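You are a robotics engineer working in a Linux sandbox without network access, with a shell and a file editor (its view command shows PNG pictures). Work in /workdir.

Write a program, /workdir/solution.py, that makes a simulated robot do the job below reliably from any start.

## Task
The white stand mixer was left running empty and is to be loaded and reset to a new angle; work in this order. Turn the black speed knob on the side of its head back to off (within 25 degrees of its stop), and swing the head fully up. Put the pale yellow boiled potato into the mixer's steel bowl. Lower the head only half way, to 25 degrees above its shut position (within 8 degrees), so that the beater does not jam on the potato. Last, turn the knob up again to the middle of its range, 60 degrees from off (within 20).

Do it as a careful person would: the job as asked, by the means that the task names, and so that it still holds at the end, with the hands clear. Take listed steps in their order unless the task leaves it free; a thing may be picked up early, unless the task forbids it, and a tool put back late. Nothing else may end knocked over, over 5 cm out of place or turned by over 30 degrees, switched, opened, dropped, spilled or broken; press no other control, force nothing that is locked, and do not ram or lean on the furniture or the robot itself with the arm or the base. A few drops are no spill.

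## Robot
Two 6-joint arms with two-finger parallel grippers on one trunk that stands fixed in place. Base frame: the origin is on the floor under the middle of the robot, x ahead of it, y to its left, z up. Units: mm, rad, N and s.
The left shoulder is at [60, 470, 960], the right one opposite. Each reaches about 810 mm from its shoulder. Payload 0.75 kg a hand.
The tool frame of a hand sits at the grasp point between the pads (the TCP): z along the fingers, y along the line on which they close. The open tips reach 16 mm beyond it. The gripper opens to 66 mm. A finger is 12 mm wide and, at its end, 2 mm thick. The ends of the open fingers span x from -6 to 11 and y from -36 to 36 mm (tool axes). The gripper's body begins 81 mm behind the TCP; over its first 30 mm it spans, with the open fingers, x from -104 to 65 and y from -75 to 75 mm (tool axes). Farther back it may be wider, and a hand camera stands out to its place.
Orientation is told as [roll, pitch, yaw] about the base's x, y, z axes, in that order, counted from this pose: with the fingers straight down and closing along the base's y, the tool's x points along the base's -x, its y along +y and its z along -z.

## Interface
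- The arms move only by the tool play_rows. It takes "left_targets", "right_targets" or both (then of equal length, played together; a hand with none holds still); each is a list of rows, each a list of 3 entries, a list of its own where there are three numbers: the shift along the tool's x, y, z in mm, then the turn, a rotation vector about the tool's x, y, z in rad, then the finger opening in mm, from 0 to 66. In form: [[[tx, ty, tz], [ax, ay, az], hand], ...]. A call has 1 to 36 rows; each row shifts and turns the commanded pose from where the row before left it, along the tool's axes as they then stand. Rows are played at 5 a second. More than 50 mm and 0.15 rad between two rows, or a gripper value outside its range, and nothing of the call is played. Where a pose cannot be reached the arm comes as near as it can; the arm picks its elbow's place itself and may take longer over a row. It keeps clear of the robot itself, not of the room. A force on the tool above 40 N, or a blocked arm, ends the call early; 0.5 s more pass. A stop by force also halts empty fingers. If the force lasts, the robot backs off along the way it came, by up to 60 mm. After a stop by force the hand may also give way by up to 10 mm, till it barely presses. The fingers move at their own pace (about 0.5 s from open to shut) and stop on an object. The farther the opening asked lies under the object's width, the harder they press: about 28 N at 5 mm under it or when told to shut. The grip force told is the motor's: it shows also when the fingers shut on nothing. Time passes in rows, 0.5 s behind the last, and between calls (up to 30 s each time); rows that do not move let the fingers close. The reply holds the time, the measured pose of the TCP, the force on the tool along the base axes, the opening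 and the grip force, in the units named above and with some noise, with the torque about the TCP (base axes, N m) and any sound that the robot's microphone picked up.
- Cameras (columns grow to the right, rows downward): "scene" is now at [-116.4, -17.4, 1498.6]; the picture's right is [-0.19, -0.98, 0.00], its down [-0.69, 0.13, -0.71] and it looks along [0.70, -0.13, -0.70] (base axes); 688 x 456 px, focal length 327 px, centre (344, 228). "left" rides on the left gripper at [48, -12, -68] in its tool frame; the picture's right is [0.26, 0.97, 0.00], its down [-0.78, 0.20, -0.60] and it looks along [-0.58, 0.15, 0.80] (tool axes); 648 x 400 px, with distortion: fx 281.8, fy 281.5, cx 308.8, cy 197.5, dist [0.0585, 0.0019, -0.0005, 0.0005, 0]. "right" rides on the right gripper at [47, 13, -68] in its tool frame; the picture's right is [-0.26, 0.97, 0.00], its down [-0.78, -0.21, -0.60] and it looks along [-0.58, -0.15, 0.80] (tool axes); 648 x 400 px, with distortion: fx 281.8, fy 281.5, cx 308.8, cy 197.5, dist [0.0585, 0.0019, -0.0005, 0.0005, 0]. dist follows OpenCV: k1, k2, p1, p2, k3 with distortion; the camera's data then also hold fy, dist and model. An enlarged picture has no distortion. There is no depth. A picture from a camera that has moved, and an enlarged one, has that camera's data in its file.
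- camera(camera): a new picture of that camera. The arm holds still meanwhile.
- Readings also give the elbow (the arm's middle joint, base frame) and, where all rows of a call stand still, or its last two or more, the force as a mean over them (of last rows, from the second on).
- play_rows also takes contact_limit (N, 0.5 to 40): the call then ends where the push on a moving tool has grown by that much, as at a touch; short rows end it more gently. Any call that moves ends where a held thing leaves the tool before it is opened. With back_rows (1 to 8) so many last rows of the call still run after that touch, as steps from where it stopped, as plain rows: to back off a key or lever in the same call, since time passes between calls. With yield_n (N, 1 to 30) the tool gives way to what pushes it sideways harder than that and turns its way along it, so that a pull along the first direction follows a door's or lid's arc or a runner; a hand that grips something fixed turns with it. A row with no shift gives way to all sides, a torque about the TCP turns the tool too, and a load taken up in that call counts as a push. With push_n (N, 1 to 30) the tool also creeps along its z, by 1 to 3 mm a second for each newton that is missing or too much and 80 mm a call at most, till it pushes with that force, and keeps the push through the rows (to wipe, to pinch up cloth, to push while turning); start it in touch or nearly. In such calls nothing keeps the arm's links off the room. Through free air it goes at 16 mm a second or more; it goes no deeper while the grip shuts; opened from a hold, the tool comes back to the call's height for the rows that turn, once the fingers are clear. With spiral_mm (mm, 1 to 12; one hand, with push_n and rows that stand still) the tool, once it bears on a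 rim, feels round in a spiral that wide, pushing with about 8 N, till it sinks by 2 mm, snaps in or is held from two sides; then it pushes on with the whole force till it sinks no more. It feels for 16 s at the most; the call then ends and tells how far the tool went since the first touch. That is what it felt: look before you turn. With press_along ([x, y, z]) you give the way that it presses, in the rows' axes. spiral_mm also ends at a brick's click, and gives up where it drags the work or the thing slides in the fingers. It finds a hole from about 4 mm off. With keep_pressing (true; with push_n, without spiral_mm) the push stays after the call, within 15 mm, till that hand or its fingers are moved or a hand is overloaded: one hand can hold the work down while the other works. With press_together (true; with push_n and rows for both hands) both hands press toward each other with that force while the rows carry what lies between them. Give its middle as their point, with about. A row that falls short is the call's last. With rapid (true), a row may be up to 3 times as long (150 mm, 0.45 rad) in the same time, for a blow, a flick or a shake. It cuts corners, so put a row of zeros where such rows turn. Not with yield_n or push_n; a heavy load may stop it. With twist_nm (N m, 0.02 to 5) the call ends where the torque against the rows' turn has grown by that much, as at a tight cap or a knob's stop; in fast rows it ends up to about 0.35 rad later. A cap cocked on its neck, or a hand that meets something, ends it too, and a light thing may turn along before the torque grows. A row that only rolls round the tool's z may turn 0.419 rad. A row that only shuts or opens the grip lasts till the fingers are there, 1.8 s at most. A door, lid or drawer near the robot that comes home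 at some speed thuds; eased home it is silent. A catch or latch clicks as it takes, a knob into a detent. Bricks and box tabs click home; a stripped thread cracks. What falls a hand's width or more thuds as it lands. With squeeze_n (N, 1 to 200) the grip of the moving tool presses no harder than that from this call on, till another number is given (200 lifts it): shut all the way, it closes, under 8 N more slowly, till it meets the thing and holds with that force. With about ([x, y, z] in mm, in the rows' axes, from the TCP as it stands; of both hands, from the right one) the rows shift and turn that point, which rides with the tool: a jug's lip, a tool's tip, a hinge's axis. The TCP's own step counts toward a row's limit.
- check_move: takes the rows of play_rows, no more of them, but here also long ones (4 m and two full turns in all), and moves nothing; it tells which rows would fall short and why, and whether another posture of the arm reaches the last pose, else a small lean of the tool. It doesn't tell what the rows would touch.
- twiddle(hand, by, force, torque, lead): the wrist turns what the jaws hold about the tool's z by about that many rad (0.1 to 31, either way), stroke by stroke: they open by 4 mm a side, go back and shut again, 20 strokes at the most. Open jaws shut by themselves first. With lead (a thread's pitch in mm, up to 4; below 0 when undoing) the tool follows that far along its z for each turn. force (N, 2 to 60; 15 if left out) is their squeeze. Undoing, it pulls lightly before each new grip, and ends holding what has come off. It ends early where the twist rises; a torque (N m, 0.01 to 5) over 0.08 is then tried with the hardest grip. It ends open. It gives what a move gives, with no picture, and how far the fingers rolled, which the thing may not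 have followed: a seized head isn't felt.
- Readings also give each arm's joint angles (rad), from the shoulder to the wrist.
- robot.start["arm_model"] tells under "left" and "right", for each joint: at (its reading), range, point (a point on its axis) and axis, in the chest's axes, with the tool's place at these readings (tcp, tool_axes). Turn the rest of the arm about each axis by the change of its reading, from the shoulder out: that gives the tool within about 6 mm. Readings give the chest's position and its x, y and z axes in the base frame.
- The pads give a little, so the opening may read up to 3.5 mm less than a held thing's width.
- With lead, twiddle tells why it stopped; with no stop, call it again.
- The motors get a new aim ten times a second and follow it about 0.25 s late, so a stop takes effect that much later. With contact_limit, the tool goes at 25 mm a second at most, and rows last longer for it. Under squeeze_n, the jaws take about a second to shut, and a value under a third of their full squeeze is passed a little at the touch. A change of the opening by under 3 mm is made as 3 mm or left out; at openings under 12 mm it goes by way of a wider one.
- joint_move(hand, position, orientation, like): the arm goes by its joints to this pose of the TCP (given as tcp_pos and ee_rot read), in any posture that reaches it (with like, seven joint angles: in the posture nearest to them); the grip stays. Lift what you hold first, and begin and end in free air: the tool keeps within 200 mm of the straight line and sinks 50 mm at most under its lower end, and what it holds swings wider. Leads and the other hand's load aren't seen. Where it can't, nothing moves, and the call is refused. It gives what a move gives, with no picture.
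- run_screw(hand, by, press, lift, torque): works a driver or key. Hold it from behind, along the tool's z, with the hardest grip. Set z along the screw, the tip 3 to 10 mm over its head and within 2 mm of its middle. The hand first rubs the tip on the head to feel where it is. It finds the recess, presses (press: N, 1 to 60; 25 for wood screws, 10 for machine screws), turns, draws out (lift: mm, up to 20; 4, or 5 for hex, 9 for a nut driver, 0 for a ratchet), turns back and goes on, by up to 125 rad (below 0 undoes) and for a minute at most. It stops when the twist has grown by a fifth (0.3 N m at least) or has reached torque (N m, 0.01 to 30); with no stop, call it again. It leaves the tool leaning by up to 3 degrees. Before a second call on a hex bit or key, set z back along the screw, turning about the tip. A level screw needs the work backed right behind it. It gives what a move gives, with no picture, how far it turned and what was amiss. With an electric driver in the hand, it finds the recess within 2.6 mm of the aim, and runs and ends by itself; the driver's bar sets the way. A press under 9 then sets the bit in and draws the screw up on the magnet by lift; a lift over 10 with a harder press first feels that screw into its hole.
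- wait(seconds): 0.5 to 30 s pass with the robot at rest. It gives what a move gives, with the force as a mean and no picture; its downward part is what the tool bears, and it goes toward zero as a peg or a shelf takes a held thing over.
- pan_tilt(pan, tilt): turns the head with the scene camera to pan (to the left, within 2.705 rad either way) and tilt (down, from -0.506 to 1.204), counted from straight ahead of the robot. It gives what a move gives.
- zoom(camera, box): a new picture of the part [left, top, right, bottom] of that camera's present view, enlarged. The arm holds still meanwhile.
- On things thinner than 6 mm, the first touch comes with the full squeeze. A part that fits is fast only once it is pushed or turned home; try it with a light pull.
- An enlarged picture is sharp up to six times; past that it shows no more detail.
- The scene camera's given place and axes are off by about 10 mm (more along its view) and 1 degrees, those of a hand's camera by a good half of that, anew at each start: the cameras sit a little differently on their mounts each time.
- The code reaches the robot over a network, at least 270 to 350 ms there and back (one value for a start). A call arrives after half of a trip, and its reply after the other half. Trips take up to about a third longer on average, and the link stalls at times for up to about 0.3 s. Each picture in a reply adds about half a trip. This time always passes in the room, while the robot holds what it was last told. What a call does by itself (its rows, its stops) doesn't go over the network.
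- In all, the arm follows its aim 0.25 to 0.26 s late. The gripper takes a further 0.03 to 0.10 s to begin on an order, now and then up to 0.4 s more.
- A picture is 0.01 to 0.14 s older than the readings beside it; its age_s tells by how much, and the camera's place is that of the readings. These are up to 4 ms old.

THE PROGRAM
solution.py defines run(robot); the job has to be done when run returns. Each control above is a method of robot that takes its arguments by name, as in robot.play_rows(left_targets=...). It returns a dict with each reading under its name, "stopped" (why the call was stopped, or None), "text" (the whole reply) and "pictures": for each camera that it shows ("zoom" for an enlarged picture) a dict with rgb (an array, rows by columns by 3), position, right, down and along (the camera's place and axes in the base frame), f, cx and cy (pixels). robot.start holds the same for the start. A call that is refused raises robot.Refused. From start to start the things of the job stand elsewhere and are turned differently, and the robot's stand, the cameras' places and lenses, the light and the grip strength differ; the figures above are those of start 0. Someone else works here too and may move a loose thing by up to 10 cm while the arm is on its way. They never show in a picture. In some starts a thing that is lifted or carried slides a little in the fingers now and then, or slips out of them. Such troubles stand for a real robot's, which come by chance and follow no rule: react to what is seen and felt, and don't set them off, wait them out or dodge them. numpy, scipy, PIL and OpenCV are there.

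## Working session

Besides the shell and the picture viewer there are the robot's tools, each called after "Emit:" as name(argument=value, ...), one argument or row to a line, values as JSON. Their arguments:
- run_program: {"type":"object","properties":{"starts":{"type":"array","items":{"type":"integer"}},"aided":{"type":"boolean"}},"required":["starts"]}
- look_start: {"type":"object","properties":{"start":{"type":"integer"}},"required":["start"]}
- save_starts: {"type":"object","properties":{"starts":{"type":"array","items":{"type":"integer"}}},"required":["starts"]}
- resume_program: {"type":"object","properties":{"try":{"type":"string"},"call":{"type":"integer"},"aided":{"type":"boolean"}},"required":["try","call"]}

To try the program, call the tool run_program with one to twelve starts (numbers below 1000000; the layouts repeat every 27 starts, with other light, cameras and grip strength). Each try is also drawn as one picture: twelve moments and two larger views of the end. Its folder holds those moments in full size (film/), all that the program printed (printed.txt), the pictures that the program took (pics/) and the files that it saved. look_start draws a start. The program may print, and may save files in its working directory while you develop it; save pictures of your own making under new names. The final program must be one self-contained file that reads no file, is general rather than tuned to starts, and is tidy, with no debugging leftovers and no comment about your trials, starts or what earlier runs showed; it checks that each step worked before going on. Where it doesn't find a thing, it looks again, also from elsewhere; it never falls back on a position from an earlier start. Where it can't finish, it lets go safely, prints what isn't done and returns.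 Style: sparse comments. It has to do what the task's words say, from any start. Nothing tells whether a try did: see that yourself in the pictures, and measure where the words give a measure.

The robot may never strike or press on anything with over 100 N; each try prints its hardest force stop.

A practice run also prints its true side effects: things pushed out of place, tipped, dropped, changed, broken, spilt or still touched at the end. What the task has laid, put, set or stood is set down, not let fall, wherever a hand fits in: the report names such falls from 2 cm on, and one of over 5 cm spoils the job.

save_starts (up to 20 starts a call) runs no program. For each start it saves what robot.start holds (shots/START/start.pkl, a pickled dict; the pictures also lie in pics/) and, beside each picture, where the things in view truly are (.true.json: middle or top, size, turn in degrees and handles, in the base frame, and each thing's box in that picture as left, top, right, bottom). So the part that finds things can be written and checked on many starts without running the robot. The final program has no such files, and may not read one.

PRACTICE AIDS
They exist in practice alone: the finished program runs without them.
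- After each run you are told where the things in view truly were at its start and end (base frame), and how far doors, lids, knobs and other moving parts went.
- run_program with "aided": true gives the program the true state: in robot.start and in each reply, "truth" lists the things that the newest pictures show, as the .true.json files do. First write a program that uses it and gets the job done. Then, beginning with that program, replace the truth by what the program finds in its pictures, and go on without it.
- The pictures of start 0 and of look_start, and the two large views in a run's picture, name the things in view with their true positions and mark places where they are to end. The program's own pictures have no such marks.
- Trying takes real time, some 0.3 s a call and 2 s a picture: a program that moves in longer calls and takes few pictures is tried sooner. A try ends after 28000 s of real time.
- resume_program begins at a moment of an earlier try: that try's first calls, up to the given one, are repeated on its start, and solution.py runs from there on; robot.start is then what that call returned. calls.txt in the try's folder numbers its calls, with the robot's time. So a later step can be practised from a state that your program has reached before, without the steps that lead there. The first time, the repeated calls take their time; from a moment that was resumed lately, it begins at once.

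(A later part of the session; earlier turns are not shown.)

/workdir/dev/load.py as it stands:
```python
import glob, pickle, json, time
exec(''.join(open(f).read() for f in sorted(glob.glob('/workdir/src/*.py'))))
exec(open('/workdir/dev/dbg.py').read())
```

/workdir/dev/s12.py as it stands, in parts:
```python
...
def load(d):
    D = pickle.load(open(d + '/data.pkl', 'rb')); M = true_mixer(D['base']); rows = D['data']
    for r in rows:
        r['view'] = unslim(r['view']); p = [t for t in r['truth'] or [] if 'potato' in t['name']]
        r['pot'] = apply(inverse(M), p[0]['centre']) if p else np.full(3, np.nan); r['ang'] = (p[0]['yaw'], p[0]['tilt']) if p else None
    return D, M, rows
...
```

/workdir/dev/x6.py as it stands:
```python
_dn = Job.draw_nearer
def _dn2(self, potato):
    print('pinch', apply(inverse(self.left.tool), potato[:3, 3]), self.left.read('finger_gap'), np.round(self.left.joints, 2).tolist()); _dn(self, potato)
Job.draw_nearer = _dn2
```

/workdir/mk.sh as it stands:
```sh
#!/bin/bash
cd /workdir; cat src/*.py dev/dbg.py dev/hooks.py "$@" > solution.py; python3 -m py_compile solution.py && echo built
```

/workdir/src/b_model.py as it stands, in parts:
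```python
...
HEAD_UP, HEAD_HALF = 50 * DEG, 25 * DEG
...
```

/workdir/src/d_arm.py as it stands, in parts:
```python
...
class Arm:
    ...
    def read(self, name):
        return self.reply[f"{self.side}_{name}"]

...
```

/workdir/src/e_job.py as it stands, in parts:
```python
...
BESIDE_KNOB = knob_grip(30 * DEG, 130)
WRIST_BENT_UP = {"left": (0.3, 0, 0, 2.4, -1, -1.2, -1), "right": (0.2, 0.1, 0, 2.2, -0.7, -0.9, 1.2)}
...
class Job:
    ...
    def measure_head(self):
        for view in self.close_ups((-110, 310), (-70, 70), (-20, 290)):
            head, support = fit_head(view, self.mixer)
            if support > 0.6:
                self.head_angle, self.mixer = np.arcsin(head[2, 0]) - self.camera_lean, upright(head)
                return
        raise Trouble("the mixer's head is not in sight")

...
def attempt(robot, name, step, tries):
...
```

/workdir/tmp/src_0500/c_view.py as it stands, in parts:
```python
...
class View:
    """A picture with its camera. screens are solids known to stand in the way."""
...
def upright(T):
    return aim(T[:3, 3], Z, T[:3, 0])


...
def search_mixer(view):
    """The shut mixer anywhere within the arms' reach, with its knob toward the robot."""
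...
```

```bash
cd /workdir && cat src/c_view.py src/c_wpotato.py
```

```text
# ---------------------------------------------------------------- pictures

def camera_pose(picture):
    return aim(picture["position"], picture["along"], np.array(picture["right"]))


class View:
    """A picture with its camera. screens are solids known to stand in the way."""

    def __init__(self, picture, camera=None, screens=()):
        self.rgb, self.screens = picture["rgb"], screens
        self.camera = camera_pose(picture) if camera is None else camera
        self.eye = self.camera[:3, 3]
        self.focal = np.array([picture["f"], picture.get("fy") or picture["f"]])
        self.centre = np.array([picture["cx"], picture["cy"]])
        self.dist = np.zeros(5) if picture.get("dist") is None else np.array(picture["dist"], float)
        self.size = np.array(self.rgb.shape[1::-1])
        self.image = cv2.GaussianBlur(np.sqrt(self.rgb.astype(np.float32) / 255), (0, 0), 0.9)

    def project(self, points):
        c = apply(inverse(self.camera), points)
        x, y = (c[..., i] / np.maximum(c[..., 2], 1) for i in (0, 1))
        k1, k2, p1, p2, k3 = self.dist
        r = np.minimum(x * x + y * y, 4)
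        g = 1 + k1 * r + k2 * r ** 2 + k3 * r ** 3
        bent = [x * g + 2 * p1 * x * y + p2 * (r + 2 * x * x), y * g + p1 * (r + 2 * y * y) + 2 * p2 * x * y]
        return np.stack(bent, -1) * self.focal + self.centre

    def rays(self, pixels):
        flat = ((np.asarray(pixels, float) - self.centre) / self.focal).reshape(-1, 1, 2)
        flat = cv2.undistortPoints(flat, np.eye(3), self.dist).reshape(-1, 2)
        return unit(np.column_stack([flat, np.ones(len(flat))])) @ self.camera[:3, :3].T

    def shows(self, pixels, margin=4):
        return ((pixels > margin) & (pixels < self.size - 1 - margin)).all(-1)

    def sample(self, pixels):
        p = pixels.astype(np.float32)
        return cv2.remap(self.image, p[..., 0], p[..., 1], cv2.INTER_LINEAR, borderMode=cv2.BORDER_REPLICATE)

    def trace(self, T, edges):
        """The outline points that fall in the picture, with their pixels and normals there."""
        place = edges[:, :3]
        pixel = self.project(apply(T, place))
        along = self.project(apply(T, place + 0.1 * edges[:, 3:6])) - pixel
        normal = unit(along[:, ::-1] * (1, -1) + 1e-9)
        outward = self.project(apply(T, place + 0.1 * edges[:, 6:9])) - pixel
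        normal *= np.where((outward * normal).sum(1) < 0, -1, 1)[:, None]
        keep = self.shows(pixel)
        return edges[keep], pixel[keep], normal[keep]

    def nearest_edges(self, pixel, normal, tone, reach):
        """How far along each normal the best edge lies, and its contrast."""
        s = np.arange(-reach - 1.5, reach + 1.6, 0.5)
        line = pixel[:, None] + s[None, :, None] * normal[:, None]
        along = normal[:, None, ::-1] * (1, -1)
        colour = sum(self.sample(line + o * along) for o in (-1.5, 0, 1.5)) / 3
        step = colour[:, :-2] - colour[:, 2:]
        contrast = np.where(tone[:, None] == 0, np.sqrt((step ** 2).mean(2)), tone[:, None] * step.mean(2))
        s = s[1:-1]
        a, b, c = contrast[:, :-2], contrast[:, 1:-1], contrast[:, 2:]
        merit = np.where((b >= a) & (b >= c) & (b > 0), np.sqrt(np.abs(b)), 0) * np.exp(-0.5 * (s[1:-1] / reach) ** 2)
        k, i = merit.argmax(1), np.arange(len(pixel))
        a, b, c = a[i, k], b[i, k], c[i, k]
        offset = s[k + 1] + 0.5 * np.clip(0.5 * (a - c) / np.minimum(a - 2 * b + c, -1e-6), -1, 1)
        return offset, b * (merit[i, k] > 0)

    def direction_maps(self, shrink):
        gx, gy = (cv2.Sobel(self.image, -1, *d) / 8 for d in ((1, 0), (0, 1)))
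        power = (gx ** 2 + gy ** 2).mean(2) + 0.008 ** 2
        maps = np.dstack([(gx ** 2 - gy ** 2).mean(2) / power, 2 * (gx * gy).mean(2) / power,
                          gx.mean(2) / np.sqrt(power), gy.mean(2) / np.sqrt(power)])
        return cv2.GaussianBlur(maps, (0, 0), 0.7 * shrink)[::shrink, ::shrink]


def scan(view, guesses, window, shrink, keep):
    """Slide each guess (pose, outline) over the picture; the best poses come first."""
    w = int(window / shrink)
    maps = np.pad(view.direction_maps(shrink), ((w, w + 1), (w, w + 1), (0, 0)))
    patches = np.lib.stride_tricks.sliding_window_view(maps, (2 * w + 1, 2 * w + 1), (0, 1))
    found = []
    for T, edges in guesses:
        edges, pixel, normal = view.trace(T, edges)
        if len(edges) < 20:
            continue
        (nx, ny), tone = normal.T, edges[:, 9]
        weights = np.column_stack([nx ** 2 - ny ** 2, 2 * nx * ny, -tone * nx, -tone * ny])
        u, v = np.round(pixel / shrink).astype(int).T
        score = np.tensordot(weights.astype(np.float32), patches[v, u], 2) / (len(edges) + 30)
        dv, du = np.unravel_index(score.argmax(), score.shape)
        middle = apply(T, edges[:, :3].mean(0))
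        way = view.rays(view.project(middle) + (np.array([du, dv]) - w) * shrink)[0]
        depth = (middle - view.eye) @ view.camera[:3, 2]
        found.append((score.max(), pose(view.eye + way * depth / (way @ view.camera[:3, 2]) - middle) @ T))
    return [T for _, T in sorted(found, key=lambda item: -item[0])[:keep]]


def refine(view, outline_at, T, expected, about, spread, reaches=(9, 7, 5, 4, 3, 2)):
    """Pull an outline onto the picture's edges. spread: how far (mm, rad) T may lie from expected.

    Returns the pose and the share of the outline that has an edge under it."""
    stiffness = 1 / np.repeat(spread, 3) ** 2
    for count, reach in enumerate(reaches):
        if count % 3 == 0:
            model = outline_at(T)
        edges, pixel, normal = view.trace(T, model)
        if len(edges) < 50:
            return T, 0.0
        offset, contrast = view.nearest_edges(pixel, normal, edges[:, 9], reach)
        goal, trust = pixel + offset[:, None] * normal, np.minimum(contrast / 0.02, 1) ** 2

        def miss(P):
            return ((view.project(apply(P, edges[:, :3])) - goal) * normal).sum(1)

        J = np.column_stack([(miss(nudge(T, 1e-4 * e, about)) - miss(T)) / 1e-4 for e in np.eye(6)])
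        for _ in range(4):
            r = miss(T)
            weight = 0.15 * trust / (1 + (r / (0.35 * reach)) ** 2)
            off = T @ inverse(expected)
            away = np.r_[apply(off, about) - about, turn_of(off)]
            curvature = J.T @ (weight[:, None] * J) + np.diag(stiffness)
            T = nudge(T, -np.linalg.solve(curvature, J.T @ (weight * r) + stiffness * away), about)
    return T, float(np.mean((np.abs(miss(T)) < 1.3) & (contrast > 0.008)))


def best_fit(view, outline_at, guesses, expected, about, spread):
    fits = [refine(view, outline_at, T, T if expected is None else expected, about, spread) for T in guesses]
    return max(fits, key=lambda fit: fit[1], default=(expected, 0.0))


def outline_for(view, solids, spacing):
    def outline_at(T):
        back = inverse(T)
        return outline(solids + [solid.moved(back) for solid in view.screens], apply(back, view.eye), spacing)
    return outline_at


def upright(T):
    return aim(T[:3, 3], Z, T[:3, 0])


def locate(view, solids, expected, about, doubt):
    """Where the solids lie, if their point `about` is within doubt (mm) of where expected; with the support."""
    outline_at = outline_for(view, solids, 3)
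    edges, centre = outline_at(expected), apply(expected, about)
    sight = unit(centre - view.eye)
    guesses = [(nudge(expected, np.r_[d * sight, roll * sight], centre), edges)
               for d in np.linspace(-doubt, doubt, 11) for roll in np.linspace(-doubt, doubt, 5) * 0.13 * DEG]
    window = min(doubt * view.focal[0] / np.linalg.norm(centre - view.eye), 110)
    return best_fit(view, outline_at, scan(view, guesses, window, 3, 6), expected, centre, (doubt, 0.06))


def track(view, solids, expected, about):
    """Correct a pose that is already good to a few mm; with the support."""
    return refine(view, outline_for(view, solids, 2), expected, expected, about, (4, 0.012), (16, 12, 9, 7, 5, 4, 3, 2))


def search_mixer(view):
    """The shut mixer anywhere within the arms' reach, with its knob toward the robot."""
    outline_at = outline_for(view, mixer_parts(0), 9)
    guesses = []
    for yaw in np.arange(85, 186, 10) * DEG:
        for x in (430, 650):
            for y in (-330, -110, 110, 330):
                at = shift(x, y, 1000) @ turn(yaw * Z) @ shift(-120)
                edges = outline_at(at)
                guesses += [(pose((k - 1) * (at[:3, 3] - view.eye)) @ at, edges) for k in (0.86, 0.93, 1, 1.07, 1.15)]
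    guesses = scan(view, guesses, 0.17 * view.focal[0], 2, 20)
    fits = [refine(view, outline_at, T, T, T[:3, 3], (60, 0.06), (5, 4, 3, 3, 2, 2)) for T in guesses]
    return max(fits, key=lambda fit: fit[1], default=(None, 0.0))


def fit_head(view, mixer):
    """The pose of the head at whichever angle it stands, with the support."""
    outline_at, middle = outline_for(view, HEAD, 4), apply(mixer, (100, 0, 100))
    heads = [mixer @ lifted(angle) for angle in np.arange(0, 53, 2.5) * DEG]
    window = 45 * view.focal[0] / np.linalg.norm(middle - view.eye)
    guesses = scan(view, [(T, outline_at(T)) for T in heads], window, 3, 4)
    return best_fit(view, outline_at, guesses, None, middle, (20, 0.04))


def fit_mount(view):
    """The true pose of a hand's camera in the tool frame, from a view given in that frame."""
    edges = fingertip_outline()
    guesses = [(pose(d * view.camera[:3, 2]), edges) for d in range(-16, 17, 2)]
    T, support = best_fit(view, lambda _: edges, scan(view, guesses, 56, 2, 4), np.eye(4), view.eye, (5, 0.008))
    return inverse(T) @ view.camera if support > 0.6 else view.camera


def fin_angle(view, head):
    """The knob's setting, from the way that the edges of its fin run."""
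    s = np.arange(-12, 12.01, 0.25)
    x, z = np.meshgrid(s, s)
    face = np.stack([x, np.full(x.shape, FIN_TOP), z], -1) + KNOB
    grey = view.sample(view.project(apply(head, face))).mean(2)
    gz, gx = np.gradient(cv2.GaussianBlur(grey, (0, 0), 1))
    weight = np.hypot(gx, gz) * (np.hypot(x, z) < 11)
    angles = np.arange(-30, 150) * DEG
    votes = [(weight * np.exp(30 * (np.cos(2 * (np.arctan2(gz, gx) - angle)) - 1))).sum() for angle in angles]
    return angles[np.argmax(votes)]


def yellow_mask(view):
    red, green, blue = np.moveaxis(np.log(view.image ** 2 + 0.015), 2, 0)
    warm, yellow = red - green, 2 * green - red - blue
    yellow = yellow - np.median(yellow[np.abs(red - blue) < 0.6])
    mask = (yellow > 0.15) & (warm > -0.12) & (warm < 0.3) & (green > np.log(0.13))
    return cv2.morphologyEx(mask.astype(np.uint8), cv2.MORPH_OPEN, np.ones((5, 5), np.uint8))


def yellow_blobs(view):
    """The bulging parts of the outlines (pixels) of pale yellow patches, without and with the glare on them."""
    yellow = yellow_mask(view)
    labels = cv2.connectedComponents(yellow | (view.image[..., 1] > 0.97))[1]
    for mask in (yellow, np.isin(labels, labels[yellow > 0]).astype(np.uint8)):
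        for contour in cv2.findContours(mask, cv2.RETR_EXTERNAL, cv2.CHAIN_APPROX_NONE)[0]:
            hull, rim = cv2.convexHull(contour), contour[::1 + len(contour) // 200, 0].astype(float)
            depth = np.array([cv2.pointPolygonTest(hull, tuple(pixel), True) for pixel in rim])
            yield rim[(depth < 1.5 + len(contour) / 300) & view.shows(rim, 1)]


def fit_potato(view, rays, height, doubt):
    """The pose of a lying potato with this outline, and the share of its outline that is seen."""
    axis = np.linalg.lstsq(rays, np.ones(len(rays)), rcond=None)[0]
    way, spread = unit(axis), np.arccos(min(1 / np.linalg.norm(axis), 0.99999))
    slack = 0.025 + 0.6 / view.focal[0] / spread

    def miss(x):
        squash = turn(x[3] * Z)[:3, :3] / POTATO_RADII
        return (np.linalg.norm(np.cross((x[:3] - view.eye) @ squash, unit(rays @ squash)), axis=1) - 1) / slack

    def cost(x):
        return np.r_[np.arctan(miss(x)) * np.sqrt(8 / len(rays)), (x[2] - height) / doubt]

    start = view.eye + way * POTATO_RADII.mean() / np.sin(spread)
    x = min((least_squares(cost, np.r_[start, yaw], x_scale=(5, 5, 5, 1), max_nfev=40) for yaw in (0, 1, 2)),
            key=lambda fit: fit.cost).x
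    around = rays[np.abs(miss(x)) < 1.5] @ aim(view.eye, x[:3] - view.eye, side_of(way))[:3, :2]
    sectors = np.histogram(np.arctan2(*around.T), 20, (-np.pi, np.pi))[0]
    return pose(x[:3]) @ turn(x[3] * Z), float(np.mean(sectors > 0))


def find_potato(view, near, within, doubt, least=0.6):
    """The potato's pose if it lies within that far of a point and at about its height, else None."""
    found = []
    for rim in yellow_blobs(view):
        if len(rim) < 24:
            continue
        rays = view.rays(rim)
        for screen in view.screens:
            rays = rays[~screen.crosses(view.eye + 0 * rays, 2000 * rays)]
        if len(rays) < 24 or np.linalg.norm(np.cross(near - view.eye, unit(rays.mean(0)))) > within + 20:
            continue
        T, share = fit_potato(view, rays, near[2], doubt)
        if share >= least and abs(T[2, 3] - near[2]) < 3 * doubt and np.linalg.norm(T[:3, 3] - near) < within:
            found.append((share, T))
    return max(found, key=lambda item: item[0], default=(0, None))[1]


def yellow_in_bowl(view, mixer):
    """The share of the bowl's opening in which the potato or its reflection shows."""
    opening = np.zeros(view.rgb.shape[:2], np.uint8)
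    cv2.fillConvexPoly(opening, view.project(apply(mixer, ring(BOWL, Z, 88))).astype(np.int32), 1)
    return (yellow_mask(view) & opening).sum() / max(opening.sum(), 1)


def neighbours_of(view, potato):
    """Where strongly coloured things lie round the potato, as level offsets from it."""
    offsets = np.mgrid[-120:121:6, -120:121:6, 0:1].reshape(3, -1).T
    places = potato[:3, 3] + offsets
    pixels = view.project(places)
    colour = np.log(view.sample(pixels[None])[0] ** 2 + 0.03)
    hue = colour - colour.mean(1, keepdims=True)
    coloured = np.linalg.norm(hue - np.median(hue, 0), axis=1) > 0.4
    hidden = potato_solid(5).moved(potato).crosses(view.eye + 0 * places, 2 * (places - view.eye))
    return offsets[coloured & ~hidden & view.shows(pixels)]
```

```bash
cd /workdir && ls -la dev | head -80; grep -l "resume\|pkl" dev/*.py | head -20; cat dev/dbg.py
```

```text
total 392
drwxr-xr-x  2 agent agent 4096 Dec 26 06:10 .
drwxr-xr-x 10 agent agent 4096 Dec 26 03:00 ..
-rw-r--r--  1 agent agent 3325 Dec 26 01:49 ba0.py
-rw-r--r--  1 agent agent 2211 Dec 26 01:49 ba1.py
-rw-r--r--  1 agent agent 2442 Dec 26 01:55 ba2.py
-rw-r--r--  1 agent agent 3982 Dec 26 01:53 ba3.py
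-rw-r--r--  1 agent agent 2797 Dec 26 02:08 ba4.py
-rw-r--r--  1 agent agent 3388 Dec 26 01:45 base.py
-rw-r--r--  1 agent agent 2262 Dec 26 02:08 col.py
-rw-r--r--  1 agent agent 4916 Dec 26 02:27 col2.py
-rw-r--r--  1 agent agent 1990 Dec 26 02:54 dbg.py
-rw-r--r--  1 agent agent 1681 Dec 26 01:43 e1.py
-rw-r--r--  1 agent agent  142 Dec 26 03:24 e10.py
-rw-r--r--  1 agent agent 1050 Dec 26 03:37 e11.py
-rw-r--r--  1 agent agent 2078 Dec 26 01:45 e2.py
-rw-r--r--  1 agent agent 2733 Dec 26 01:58 e3.py
-rw-r--r--  1 agent agent  832 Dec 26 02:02 e4.py
-rw-r--r--  1 agent agent 1212 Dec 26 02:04 e5.py
-rw-r--r--  1 agent agent 2521 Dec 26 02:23 e6.py
-rw-r--r--  1 agent agent 1673 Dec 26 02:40 e7.py
-rw-r--r--  1 agent agent 2164 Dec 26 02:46 e8.py
-rw-r--r--  1 agent agent  934 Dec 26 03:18 e9.py
-rw-r--r--  1 agent agent 5008 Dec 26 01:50 edge.py
-rw-r--r--  1 agent agent 5449 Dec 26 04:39 hooks.py
-rw-r--r--  1 agent agent  843 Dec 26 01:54 ik1.py
-rw-r--r--  1 agent agent 1076 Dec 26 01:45 kin.py
-rw-r--r--  1 agent agent  151 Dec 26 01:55 load.py
-rw-r--r--  1 agent agent  608 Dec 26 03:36 m1.py
-rw-r--r--  1 agent agent 1304 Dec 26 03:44 m2.py
-rw-r--r--  1 agent agent  532 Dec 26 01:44 mont.py
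-rw-r--r--  1 agent agent 4849 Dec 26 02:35 neb.py
-rw-r--r--  1 agent agent 1227 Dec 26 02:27 neb1.py
-rw-r--r--  1 agent agent  247 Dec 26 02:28 neb2.py
-rw-r--r--  1 agent agent  782 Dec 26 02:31 neb3.py
-rw-r--r--  1 agent agent  572 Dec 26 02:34 neb4.py
-rw-r--r--  1 agent agent  743 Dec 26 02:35 neb5.py
-rw-r--r--  1 agent agent  646 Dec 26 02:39 neb6.py
-rw-r--r--  1 agent agent  642 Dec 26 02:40 neb7.py
-rw-r--r--  1 agent agent 1274 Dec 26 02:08 opt1.py
-rw-r--r--  1 agent agent  945 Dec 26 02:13 opt2.py
-rw-r--r--  1 agent agent 1227 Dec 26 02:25 opt3.py
-rw-r--r--  1 agent agent 1135 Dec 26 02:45 p1.py
-rw-r--r--  1 agent agent 1198 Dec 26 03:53 p2.py
-rw-r--r--  1 agent agent  605 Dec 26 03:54 p3.py
-rw-r--r--  1 agent agent  705 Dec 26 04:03 p4.py
-rw-r--r--  1 agent agent  881 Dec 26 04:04 p5.py
-rw-r--r--  1 agent agent 1817 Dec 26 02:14 plan1.py
-rw-r--r--  1 agent agent  331 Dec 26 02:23 q1.py
-rw-r--r--  1 agent agent  230 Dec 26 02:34 q2.py
-rw-r--r--  1 agent agent 1104 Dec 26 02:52 r1.py
-rw-r--r--  1 agent agent 1813 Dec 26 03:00 r2.py
-rw-r--r--  1 agent agent 1258 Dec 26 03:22 r3.py
-rw-r--r--  1 agent agent  778 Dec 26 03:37 r4.py
-rw-r--r--  1 agent agent  962 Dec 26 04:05 s1.py
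-rw-r--r--  1 agent agent 1380 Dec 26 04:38 s10.py
-rw-r--r--  1 agent agent 1825 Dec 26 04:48 s11.py
-rw-r--r--  1 agent agent 1281 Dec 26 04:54 s12.py
-rw-r--r--  1 agent agent 1424 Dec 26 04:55 s13.py
-rw-r--r--  1 agent agent  669 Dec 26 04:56 s14.py
-rw-r--r--  1 agent agent 2149 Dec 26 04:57 s15.py
-rw-r--r--  1 agent agent 1343 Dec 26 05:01 s16.py
-rw-r--r--  1 agent agent  494 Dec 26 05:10 s17.py
-rw-r--r--  1 agent agent  515 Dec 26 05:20 s18.py
-rw-r--r--  1 agent agent 1193 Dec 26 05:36 s19.py
-rw-r--r--  1 agent agent 1426 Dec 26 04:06 s2.py
-rw-r--r--  1 agent agent 2253 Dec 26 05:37 s20.py
-rw-r--r--  1 agent agent 1033 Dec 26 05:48 s21.py
-rw-r--r--  1 agent agent 1169 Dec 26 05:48 s22.py
-rw-r--r--  1 agent agent 1719 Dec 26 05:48 s23.py
-rw-r--r--  1 agent agent  774 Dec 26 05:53 s24.py
-rw-r--r--  1 agent agent  852 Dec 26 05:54 s25.py
-rw-r--r--  1 agent agent  782 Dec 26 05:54 s26.py
-rw-r--r--  1 agent agent 1132 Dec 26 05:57 s27.py
-rw-r--r--  1 agent agent  896 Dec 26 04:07 s3.py
-rw-r--r--  1 agent agent  341 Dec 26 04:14 s4.py
-rw-r--r--  1 agent agent 1724 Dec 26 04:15 s5.py
-rw-r--r--  1 agent agent  934 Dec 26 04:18 s6.py
-rw-r--r--  1 agent agent 1552 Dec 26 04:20 s7.py
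-rw-r--r--  1 agent agent 1105 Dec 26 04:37 s8.py
dev/ba0.py
dev/ba1.py
dev/ba2.py
dev/ba3.py
dev/ba4.py
dev/col.py
dev/e1.py
dev/e11.py
dev/e2.py
dev/e4.py
dev/e5.py
dev/e6.py
dev/e7.py
dev/e8.py
dev/e9.py
dev/hooks.py
dev/kin.py
dev/m1.py
dev/m2.py
dev/p1.py
np.set_printoptions(precision=2, suppress=True, linewidth=200)
def overlay(view, T, edges, gamma=0.8):
    im = (255 * (view.rgb / 255.) ** gamma).astype(np.uint8).copy()
    for u in view.trace(T, edges)[1]: cv2.circle(im, (int(round(u[0])), int(round(u[1]))), 1, (0, 255, 0), -1)
    return im
def tile(ims, cols, name, sc=1):
    ims = [cv2.resize(i, None, fx=sc, fy=sc, interpolation=cv2.INTER_AREA) for i in ims]
    h = max(i.shape[0] for i in ims); w = max(i.shape[1] for i in ims)
    M = np.zeros((h * -(-len(ims) // cols), w * cols, 3), np.uint8)
    for k, i in enumerate(ims): M[k // cols * h:][:i.shape[0], k % cols * w:][:, :i.shape[1]] = i
    cv2.imwrite(name, M[..., ::-1])
def true_mixer(things):
    h = [t for t in things if t['name'] == 'stand mixer head'][0]
    return aim(h['pivot'], Z, np.cross(Z, h['axis']))
def diff(A, B):
    D = inverse(A) @ B
    return np.r_[D[:3, 3], turn_of(D) / DEG]
LOG = []
def st(tag, A):
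    r = A.reply; h = A.side
    print(tag, 't', r['time'], 'F', r[h + '_ft_force'], 'T', r[h + '_wrist_torque'], 'gap', r[h + '_finger_gap'], r[h + '_finger_force'], 'q', np.round(A.joints, 2), 'stop', r['stopped'], [l for l in r['text'].split('\n') if 'sound' in l or 'hear' in l])
def see(A, solids, T, about, doubt, tag):
    v, tool = A.look()
    T2, sup = measure(v, tool, A.opening, solids, T, about, doubt)
    print(tag, 'support %.2f' % sup, 'moved', apply(inverse(T) @ T2, about) - about, diff(T, T2)[3:], 'tool in model', apply(inverse(T2), tool[:3, 3]))
    LOG.append(overlay(v, T2, outline_for(v, solids, 3, [f.moved(tool) for f in finger_solids(A.opening)])(T2)))
    return T2

def beater_solids(spin):
    half = np.array([(0, 0, -62), (43, 0, -69), (50, 0, -78), (50, 0, -126), (45.5, 0, -138), (16, 0, -163), (0, 0, -167)])
    place = shift(206) @ turn(spin * Z)
    return (tubes("beater", 0, apply(place, np.vstack([half, half[-2::-1] * (-1, 1, 1)])), 4)
            + tubes("beater", 0, apply(place, half[[0, -1]]), 3.7))
```

Emit:
save_starts(
  starts=[194,180],
)

```text
shots/194: start.pkl, pics/000_scene.true.json, pics/000_right.true.json, pics/000_left.true.json
shots/180: start.pkl, pics/000_scene.true.json, pics/000_right.true.json, pics/000_left.true.json
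```

```bash
cd /workdir && cat > dev/mkres.py <<'EOF'
"""usage: mkres.py START x y z yawdeg > extra ; embeds the start's data for a resumed try"""
import sys, pickle, glob, json
import numpy as np
exec(''.join(open(f).read() for f in sorted(glob.glob('/workdir/src/*.py'))))
n = sys.argv[1]
S = pickle.load(open(f'/workdir/shots/{n}/start.pkl', 'rb'))
class R: start = S
job = Job(R)
view = View(S['pictures']['scene']); found, sup = search_mixer(view)
data = {k: v for k, v in S.items() if k not in ('pictures', 'text', 'truth')}
print('START =', repr(json.loads(json.dumps(data, default=lambda a: np.asarray(a).tolist()))))
print('MOUNTS =', {a.side: (a.stated_mount.tolist(), a.mount.tolist()) for a in (job.left, job.right)})
print('MIXER =', upright(found).tolist())
print('''
def resumed_job(robot, head_angle):
    global fit_mount
    now = dict(robot.start)
    pic = dict(rgb=np.zeros((8, 8, 3), np.uint8), position=[0, 0, 0], along=[0, 0, 1], right=[1, 0, 0], f=1, cx=1, cy=1)
    class Fake:
        start = dict(START, pictures=dict(left=pic, right=pic))
        def __getattr__(self, k): return getattr(robot, k)
    fit_mount = lambda view: np.eye(4)
    job = Job(Fake())
    job.left.reply.update(robot.wait(seconds=0.5))
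    for a in (job.left, job.right): a.stated_mount, a.mount = map(np.array, MOUNTS[a.side])
    job.mixer = np.array(MIXER); job.measure_head()
    job.right.rest, job.right.rest_joints = job.mixer @ BESIDE_KNOB, WRIST_BENT_UP["right"]
    return job
''')
EOF
python3 dev/mkres.py 194 > dev/res194.py; python3 dev/mkres.py 180 > dev/res180.py
cat > dev/x7.py <<'EOF'
def MAIN(robot):
    job = resumed_job(robot, HEAD_UP)
    print('Result', attempt(robot, 'load', job.load_potato, 8))
EOF
./mk.sh dev/res194.py dev/x6.py dev/x7.py; d=$(ls -d runs/036*180); cut -c1-200 $d/full.txt | sed -n 10,40p; sed -n 40,100p $d/calls.txt | tr '\n' ';'
```

```text
built
== set_knob t 36.9 peak F 16  gaps 65.9 65.9
 #4 locate sup 0.70 [-1.3 -2.1 -6. ] [-1.  -2.5 -0.9]
 #5 locate sup 0.65 [ 1.  -0.9  0.8] [-0.1 -0.3 -0.3]
 grip right 10.5 33.0 t 51.6
== swing t 74.5 peak F 36  gaps 65.9 10.5
 swing right 2.4/4.6/-20,-1,10 10.4/3.6/-17,1,-2 17.6/3.4/-15,-2,-3 24.4/3.6/-14,-5,-7 31.6/3.4/-13,-0,-11 39.0/3.0/-11,-11,-4 44.6/2.4/-10,-15,-6 47.7/1.7/-9,-9,-1 49.0/1.5/-12,-15,5 49.3/2.3/-14,-15
 #6 head sup 0.82 angle 48.8 [ 1.9 -0.4  2.1  0.   0.   1.2]
 #7 potato (array([702.2, 182.2, 786.4]), array([ 642.1, -287.9,   -1.8]), 108)
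 #8 potato (array([694.5, 195.1, 761.8]), array([ -7.7,  12.9, -24.6]), -30)
== choose_grasp t 94.0 peak F 21 (np.float64(156.56296656954825), 40, 0) gaps 65.9 65.5
 #9 potato (array([696.7, 185.6, 765.5]), array([ 2.3, -9.5,  3.7]), -50)
 #10 potato None
Trying to put the potato into the bowl: the potato is not where it was
 #11 potato (array([779. , 156.2, 786.4]), array([ 718.9, -313.9,   -1.9]), 142)
  !! left t 119.2 None [] F [-4.2  2.8  3.2] q [0.4, 1.07, 0.0, 0.22, -0.01, 1.59, 0.01] time: 119.2|left_tcp_pos: [640.3, 222.8, 938.7]|left_ee_rot: [0.003, -0.253, -0.393]|left_ft_force: [-4.2, 2.8,
 #12 potato (array([737.5, 179.6, 787.8]), array([-41.5,  23.4,   1.4]), 66)
== choose_grasp t 119.2 peak F 24 (np.float64(141.78721091132553), 50, 0) gaps 65.9 65.5
 #13 potato (array([764.9, 134.2, 773.1]), array([ 27.4, -45.4, -14.7]), -11)
 #14 potato (array([767.7, 140.3, 768.4]), array([ 2.8,  6.1, -4.7]), -22)
  !! left t 130.9 None [] F [-24.3   7.4   4.7] q [0.36, 1.22, 0.0, 0.58, 0.49, 0.53, -0.63] time: 130.9|left_tcp_pos: [736.6, 162.5, 811.0]|left_ee_rot: [-0.005, -0.888, -0.667]|left_ft_force: [-24.3
 #15 potato (array([770.9, 144.7, 768.8]), array([3.2, 4.4, 0.4]), 157)
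  !! left t 133.2 None [] F [-5.9  1.3  3.1] q [0.36, 1.23, 0.0, 0.57, 0.49, 0.53, -0.63] time: 133.2|left_tcp_pos: [737.4, 161.8, 811.9]|left_ee_rot: [-0.002, -0.89, -0.672]|left_ft_force: [-5.9, 1.3
Trying to put the potato into the bowl: the left hand stopped 11 mm short
 #16 potato (array([780. , 156.7, 785.3]), array([ 719.9, -313.4,   -2.9]), 148)
  !! left t 147.4 None [] F [-8.   4.4  2.1] q [0.4, 1.06, 0.0, 0.23, -0.0, 1.58, 0.01] time: 147.4|left_tcp_pos: [641.8, 221.9, 948.0]|left_ee_rot: [0.0, -0.274, -0.393]|left_ft_force: [-8.0, 4.4, 2.
  !! left t 150.6 None [] F [-0.6  0.1 -4.1] q [0.41, 1.01, 0.0, 0.22, -0.0, 1.62, 0.0] time: 150.6|left_tcp_pos: [635.1, 222.4, 979.2]|left_ee_rot: [0.002, -0.295, -0.401]|left_ft_force: [-0.6, 0.1, 
Trying to put the potato into the bowl: the left hand stopped 23 mm short
 #17 potato (array([778.8, 156.4, 786.3]), array([ 718.7, -313.7,   -1.9]), -39)
  !! left t 160.2 None [] F [ 4.5 -1.9  0.7] q [0.41, 1.07, 0.0, 0.26, 0.0, 1.57, 0.01] time: 160.2|left_tcp_pos: [639.1, 219.7, 928.5]|left_ee_rot: [-0.002, -0.239, -0.396]|left_ft_force: [4.5, -1.9,
 #18 potato None
  !! left t 164.7 None [] F [ 3.9 -1.2 -6.6] q [0.41, 0.99, 0.0, 0.26, 0.0, 1.66, 0.0] time: 164.7|left_tcp_pos: [622.8, 225.8, 975.2]|left_ee_rot: [-0.002, -0.229, -0.403]|left_ft_force: [3.9, -1.2, 
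40 78.4 s play_rows;41 80.6 s play_rows;42 83.5 s play_rows;43 87.2 s play_rows;44 87.5 s camera;45 88.1 s zoom;46 89.1 s camera;47 94.0 s play_rows;48 94.4 s camera;49 98.6 s play_rows;50 100.1 s play_rows;51 100.5 s camera;52 103.0 s play_rows;53 104.3 s play_rows;54 104.7 s camera;55 106.7 s play_rows;56 109.1 s play_rows;57 113.4 s play_rows;58 113.8 s camera;59 119.2 s play_rows;60 119.5 s camera;61 123.7 s play_rows;62 124.9 s play_rows;63 125.3 s camera;64 128.0 s play_rows;65 128.4 s camera;66 130.9 s play_rows;67 131.3 s camera;68 133.2 s play_rows;69 134.8 s play_rows;70 137.4 s play_rows;71 141.8 s play_rows;72 142.2 s camera;73 147.4 s play_rows;74 149.1 s play_rows;75 150.6 s play_rows;76 154.5 s play_rows;77 154.9 s camera;78 160.2 s play_rows;79 160.6 s camera;80 162.6 s play_rows;81 164.7 s play_rows;82 168.8 s play_rows;83 169.2 s camera;84 174.6 s play_rows;85 176.3 s play_rows;86 177.8 s play_rows;87 181.7 s play_rows;88 182.1 s camera;89 187.2 s play_rows;90 187.6 s camera;91 192.5 s play_rows;92 194.0 s play_rows;93 194.4 s camera;94 198.1 s play_rows;95 199.2 s play_rows;96 199.6 s camera;97 201.6 s play_rows;98 203.3 s play_rows;99 205.8 s play_rows;100 210.3 s play_rows;
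```

Emit:
resume_program(
  try="038_start194",
  call=52,
)

```text
start 194: the program ran to its end; ended at 284 s after 82 calls; force stops 0; side effects: none; picture: runs/041_start194/film.png
truly, at the start (base frame, mm): stand mixer speed dial middle [539.0, -232.0, 1048.0], turned to 60.0 degrees (shut 0.0, open 120.0); stand mixer head middle [538.0, -128.0, 1046.0], turned to -0.0 degrees (shut 0.0, open 50.0); boiled potato middle [713.0, 185.0, 781.0], turned -102.0 degrees; mixer bowl middle [468.0, -84.0, 876.0], turned -135.0 degrees
truly, at the end (base frame, mm): stand mixer speed dial middle [582.0, -275.0, 1066.0], turned to 0.0 degrees (shut 0.0, open 120.0); stand mixer head middle [598.0, -188.0, 1122.0], turned to 49.9 degrees (shut 0.0, open 50.0); boiled potato middle [505.0, -61.0, 830.0], turned 29.0 degrees; mixer bowl middle [468.0, -84.0, 876.0], turned -135.0 degrees; stand mixer beater middle [478.0, -68.0, 1084.0], turned to 11485.1 degrees (shut 0.0, open 180.0); stand mixer middle [530.0, -120.0, 872.0], turned -135.0 degrees
truly, parts that move: stand mixer speed dial turns from 0 (shut) to 120 (open) degrees: 60 at the start, 0 to 60.1 on the way, 0 at the end; stand mixer head turns from 0 (shut) to 50 (open) degrees: -0 at the start, -0 to 50 on the way, 49.9 at the end; stand mixer beater turns from 0 (shut) to 180 (open) degrees: 6779.4 at the start, 6779.4 to 11485.1 on the way, 11485.1 at the end
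pinch [ 1.4  1.2 22.9] 43.9 [0.33, 1.23, 0.0, 0.72, 0.07, 0.15, -0.07]
  !! left t 135.7 stopped in row 8 (left hand): the held thing left the tool; the commanded pose is now the me
Trying to load: only the fingertips reached the potato, so it was drawn nearer
Result True
```

```bash
cd /workdir && cut -c1-330 runs/041_start194/full.txt
```

```text
 #0 head sup 0.84 angle 50.4 [ 1.8  0.7  0.3  0.   0.  -0.1]
 #1 potato (array([785.7, 206.7, 769.3]), array([ 725.7, -263.5,    7.8]), 33)
 #2 potato (array([789.3, 223.8, 781.4]), array([ 3.5, 17.2, 12.1]), 74)
== choose_grasp t 117.2 peak F 22 (np.float64(176.33239658034793), 30, 0) gaps 66.0 66.0
 #3 potato (array([791.7, 219. , 780.9]), array([ 2.4, -4.8, -0.5]), 75)
 #4 potato (array([790. , 217.6, 780.7]), array([-1.7, -1.4, -0.2]), 72)
 grip left 43.9 4.9 t 132.4
pinch [ 1.4  1.2 22.9] 43.9 [0.33, 1.23, 0.0, 0.72, 0.07, 0.15, -0.07]
  !! left t 135.7 stopped in row 8 (left hand): the held thing left the tool; the commanded pose is now the measured one [] F [ 3.3 -0.8  0.3] q [0.33, 1.1, 0.0, 0.89, 0.0, 0.28, -0.01] time: 135.7|left_tcp_pos: [742.4, 233.5, 792.5]|left_ee_rot: [0.0, -0.876, -0.335]|left_ft_force: [3.3, -0.8, 0.3]|left_wrist_torque: [0.04, 0.2
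Trying to load: only the fingertips reached the potato, so it was drawn nearer
 #5 potato (array([779.4, 213.8, 766.8]), array([ 719.4, -256.4,    5.3]), 86)
 #6 potato (array([762. , 233.9, 795.1]), array([-17.4,  20.1,  28.3]), 81)
== choose_grasp t 151.6 peak F 34 (np.float64(161.39392436627477), 50, 0) gaps 66.0 66.0
 #7 potato (array([765. , 228.8, 787.3]), array([ 3. , -5. , -7.9]), 79)
 #8 potato (array([769.9, 225.8, 784. ]), array([ 4.9, -3.1, -3.2]), 77)
 grip left 45.6 6.9 t 167.1
== pick_potato t 177.4 peak F 34  gaps 45.6 66.0
 #9 potato (array([279. , -14.4, 989.4]), array([-2.1, -2.8, -2.4]), 36)
 #10 potato (array([280. , -15.3, 993.6]), array([ 1. , -0.9,  4.2]), 176)
 #11 potato (array([280.3, -18. , 993.7]), array([ 0.3, -2.7,  0.1]), 6)
 grip right 42.8 5.1 t 196.8
== hand_over t 205.9 peak F 19  gaps 66.0 42.8
 #12 locate sup 0.65 [16.4  5.9 29.5] [-3.4  4.8  4.4]
 #13 locate sup 0.73 [19.5  3.7 32. ] [-3.9  4.4  3.7]
 #14 track 0.79 [0.5 1.5 2.1] [ 0.7  0.2 -0.2]
 #15 track 0.84 [ 0.  -1.6  0.2] [ 0.2 -0.1 -0.1]
 #16 track 0.95 [ 0.3 -0.5  0.5] [ 0.3  0.1 -0. ]
 #17 track 0.88 [ 0.8  1.  -0.4] [-0.3  0.3 -0. ]
== put_in_bowl t 281.6 peak F 22 True gaps 66.0 55.4
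 yellow in bowl 0.383
== potato_in_bowl t 282.9 peak F 8 True gaps 66.0 66.0
Result True
```

Emit:
resume_program(
  try="038_start194",
  call=65,
)

```text
start 194: the program ran to its end; ended at 314 s after 82 calls; force stops 0; side effects: none; picture: runs/042_start194/film.png
truly, at the start (base frame, mm): stand mixer speed dial middle [539.0, -232.0, 1048.0], turned to 60.0 degrees (shut 0.0, open 120.0); stand mixer head middle [538.0, -128.0, 1046.0], turned to -0.0 degrees (shut 0.0, open 50.0); boiled potato middle [713.0, 185.0, 781.0], turned -102.0 degrees; mixer bowl middle [468.0, -84.0, 876.0], turned -135.0 degrees
truly, at the end (base frame, mm): stand mixer speed dial middle [582.0, -275.0, 1066.0], turned to 0.0 degrees (shut 0.0, open 120.0); stand mixer head middle [598.0, -188.0, 1122.0], turned to 49.9 degrees (shut 0.0, open 50.0); boiled potato middle [494.0, -71.0, 829.0], turned 170.0 degrees; mixer bowl middle [469.0, -83.0, 876.0], turned -134.0 degrees; stand mixer beater middle [478.0, -68.0, 1084.0], turned to 11485.1 degrees (shut 0.0, open 180.0); stand mixer middle [530.0, -120.0, 872.0], turned -135.0 degrees
truly, parts that move: stand mixer speed dial turns from 0 (shut) to 120 (open) degrees: 60 at the start, 0 to 60 on the way, 0 at the end; stand mixer head turns from 0 (shut) to 50 (open) degrees: -0 at the start, -0 to 50 on the way, 49.9 at the end; stand mixer beater turns from 0 (shut) to 180 (open) degrees: 11485.1 at the start, 11485.1 to 11485.1 on the way, 11485.1 at the end
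pinch [ 0.7  0.9 25.1] 42.2 [0.33, 1.22, 0.0, 0.74, -0.01, 0.14, 0.01]
Trying to load: only the fingertips reached the potato, so it was drawn nearer
Result True
```

```bash
cd /workdir && cut -c1-200 runs/042_start194/full.txt | head -20; ./mk.sh dev/res180.py dev/x6.py dev/x7.py
```

```text
 #0 head sup 0.83 angle 50.4 [ 1.8  0.8  0.4  0.   0.  -0.1]
 #1 potato (array([785.7, 207.1, 769. ]), array([ 725.7, -263.1,    7.4]), -146)
 #2 potato (array([788.6, 224.6, 782.1]), array([ 2.9, 17.5, 13. ]), 71)
== choose_grasp t 147.0 peak F 23 (np.float64(176.3690762311594), 30, 0) gaps 66.0 66.0
 #3 potato (array([791.3, 219.3, 781.4]), array([ 2.7, -5.3, -0.7]), 70)
 #4 potato (array([790.6, 217.4, 780.7]), array([-0.6, -1.9, -0.7]), 75)
 #5 potato (array([791. , 217.5, 780.3]), array([ 0.4,  0.1, -0.4]), 76)
 grip left 42.2 5.0 t 165.3
pinch [ 0.7  0.9 25.1] 42.2 [0.33, 1.22, 0.0, 0.74, -0.01, 0.14, 0.01]
Trying to load: only the fingertips reached the potato, so it was drawn nearer
 #6 potato (array([737.7, 222.8, 767.9]), array([ 677.7, -247.4,    6.3]), 62)
 #7 potato (array([739.4, 239.8, 782.5]), array([ 1.8, 17.1, 14.7]), 72)
== choose_grasp t 184.2 peak F 33 (np.float64(176.27060493473482), 50, 0) gaps 66.0 66.0
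 #8 potato (array([739.7, 233.6, 781.2]), array([ 0.2, -6.3, -1.3]), 73)
 #9 potato (array([739.6, 232. , 780.4]), array([-0. , -1.6, -0.8]), 75)
 grip left 46.2 6.0 t 201.0
== pick_potato t 212.8 peak F 28  gaps 46.2 66.0
 #10 potato (array([277.4, -15.2, 998.5]), array([-3. , -4. ,  5.4]), 22)
 #11 potato (array([ 277.9,  -15.5, 1002.5]), array([ 0.5, -0.3,  4. ]), 18)
 #12 potato (array([ 278.5,  -16.4, 1002.8]), array([ 0.6, -0.8,  0.3]), 19)
built
```

Emit:
resume_program(
  try="036_start180",
  call=57,
)

```text
start 180: the program ran to its end; ended at 391 s after 113 calls; force stops 0; side effects: none; picture: runs/043_start180/film.png
truly, at the start (base frame, mm): stand mixer speed dial middle [539.0, -232.0, 1048.0], turned to 60.0 degrees (shut 0.0, open 120.0); stand mixer head middle [538.0, -128.0, 1046.0], turned to -0.0 degrees (shut 0.0, open 50.0); boiled potato middle [698.0, 183.0, 781.0], turned 151.0 degrees; mixer bowl middle [468.0, -84.0, 876.0], turned -135.0 degrees
truly, at the end (base frame, mm): stand mixer speed dial middle [582.0, -275.0, 1066.0], turned to 0.0 degrees (shut 0.0, open 120.0); stand mixer head middle [599.0, -188.0, 1122.0], turned to 50.0 degrees (shut 0.0, open 50.0); boiled potato middle [771.0, 152.0, 781.0], turned 168.0 degrees; mixer bowl middle [468.0, -84.0, 876.0], turned -135.0 degrees; stand mixer beater middle [478.0, -68.0, 1084.0], turned to 11715.5 degrees (shut 0.0, open 180.0); stand mixer middle [530.0, -120.0, 872.0], turned -135.0 degrees
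truly, parts that move: stand mixer speed dial turns from 0 (shut) to 120 (open) degrees: 60 at the start, -0 to 60 on the way, 0 at the end; stand mixer head turns from 0 (shut) to 50 (open) degrees: -0 at the start, -0 to 50 on the way, 50 at the end; stand mixer beater turns from 0 (shut) to 180 (open) degrees: 6459 at the start, 6459 to 11715.5 on the way, 11715.5 at the end
Trying to load: the potato is not where it was
Trying to load: the hand missed the potato
Trying to load: the hand missed the potato
Trying to load: the hand missed the potato
Trying to load: the hand missed the potato
Trying to load: the hand missed the potato
Trying to load: the hand missed the potato
Trying to load: the hand missed the potato
Result False
```

```bash
cd /workdir && cut -c1-260 runs/043_start180/full.txt | head -34
```

```text
 #0 head sup 0.80 angle 48.8 [0.  1.8 0.1 0.  0.  0.1]
 #1 potato (array([779.6, 157.6, 786.4]), array([ 719.5, -312.5,   -1.7]), 106)
 #2 potato (array([741.9, 173.7, 789.1]), array([-37.7,  16.1,   2.7]), 73)
== choose_grasp t 123.4 peak F 24 (np.float64(156.503063229768), 50, 0) gaps 65.9 65.5
 #3 potato None
Trying to load: the potato is not where it was
 #4 potato (array([780.5, 157.4, 785.9]), array([ 720.4, -312.7,   -2.2]), -66)
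 #5 potato (array([745.7, 172.5, 786.1]), array([-34.8,  15. ,   0.2]), 73)
== choose_grasp t 144.9 peak F 23 (np.float64(141.53587626812958), 30, 0) gaps 65.9 65.5
 #6 potato (array([771.1, 150.7, 759.5]), array([ 25.4, -21.8, -26.6]), 140)
 #7 potato (array([775. , 148. , 763.2]), array([ 3.8, -2.8,  3.6]), 150)
 grip left 0.0 0.0 t 166.4
Trying to load: the hand missed the potato
 #8 potato (array([778. , 153.9, 786.9]), array([ 717.9, -316.2,   -1.3]), -3)
 #9 potato (array([746.2, 169.1, 784.5]), array([-31.8,  15.2,  -2.3]), 55)
== choose_grasp t 182.2 peak F 33 (np.float64(141.3093214717745), 30, 0) gaps 65.9 65.5
 #10 potato (array([771.5, 148.7, 759.5]), array([ 25.3, -20.4, -25. ]), 139)
 #11 potato (array([774.6, 146.3, 763.4]), array([ 3.1, -2.4,  3.9]), 154)
 grip left 0.0 26.0 t 201.3
Trying to load: the hand missed the potato
 #12 potato (array([778.2, 153.8, 786.9]), array([ 718.1, -316.3,   -1.2]), -9)
 #13 potato (array([758.9, 163.6, 771.3]), array([-19.4,   9.8, -15.6]), 15)
== choose_grasp t 216.5 peak F 34 (np.float64(126.31432777792747), 30, 0) gaps 65.9 65.5
 #14 potato (array([773.8, 146.7, 759.4]), array([ 14.9, -16.9, -11.9]), 143)
 #15 potato (array([776.2, 145.5, 762.8]), array([ 2.5, -1.2,  3.4]), -29)
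 grip left 0.0 8.3 t 237.5
Trying to load: the hand missed the potato
 #16 potato (array([780.9, 152.4, 785.2]), array([ 720.8, -317.7,   -2.9]), 40)
 #17 potato (array([758.4, 163.9, 772.6]), array([-22.5,  11.5, -12.6]), -161)
== choose_grasp t 253.6 peak F 34 (np.float64(126.32010389844618), 30, 0) gaps 65.9 65.5
 #18 potato (array([776.4, 146.5, 759.2]), array([ 18. , -17.3, -13.4]), 152)
 #19 potato (array([774.8, 145. , 763.5]), array([-1.6, -1.5,  4.3]), -29)
 grip left 0.0 0.1 t 275.6
Trying to load: the hand missed the potato
```

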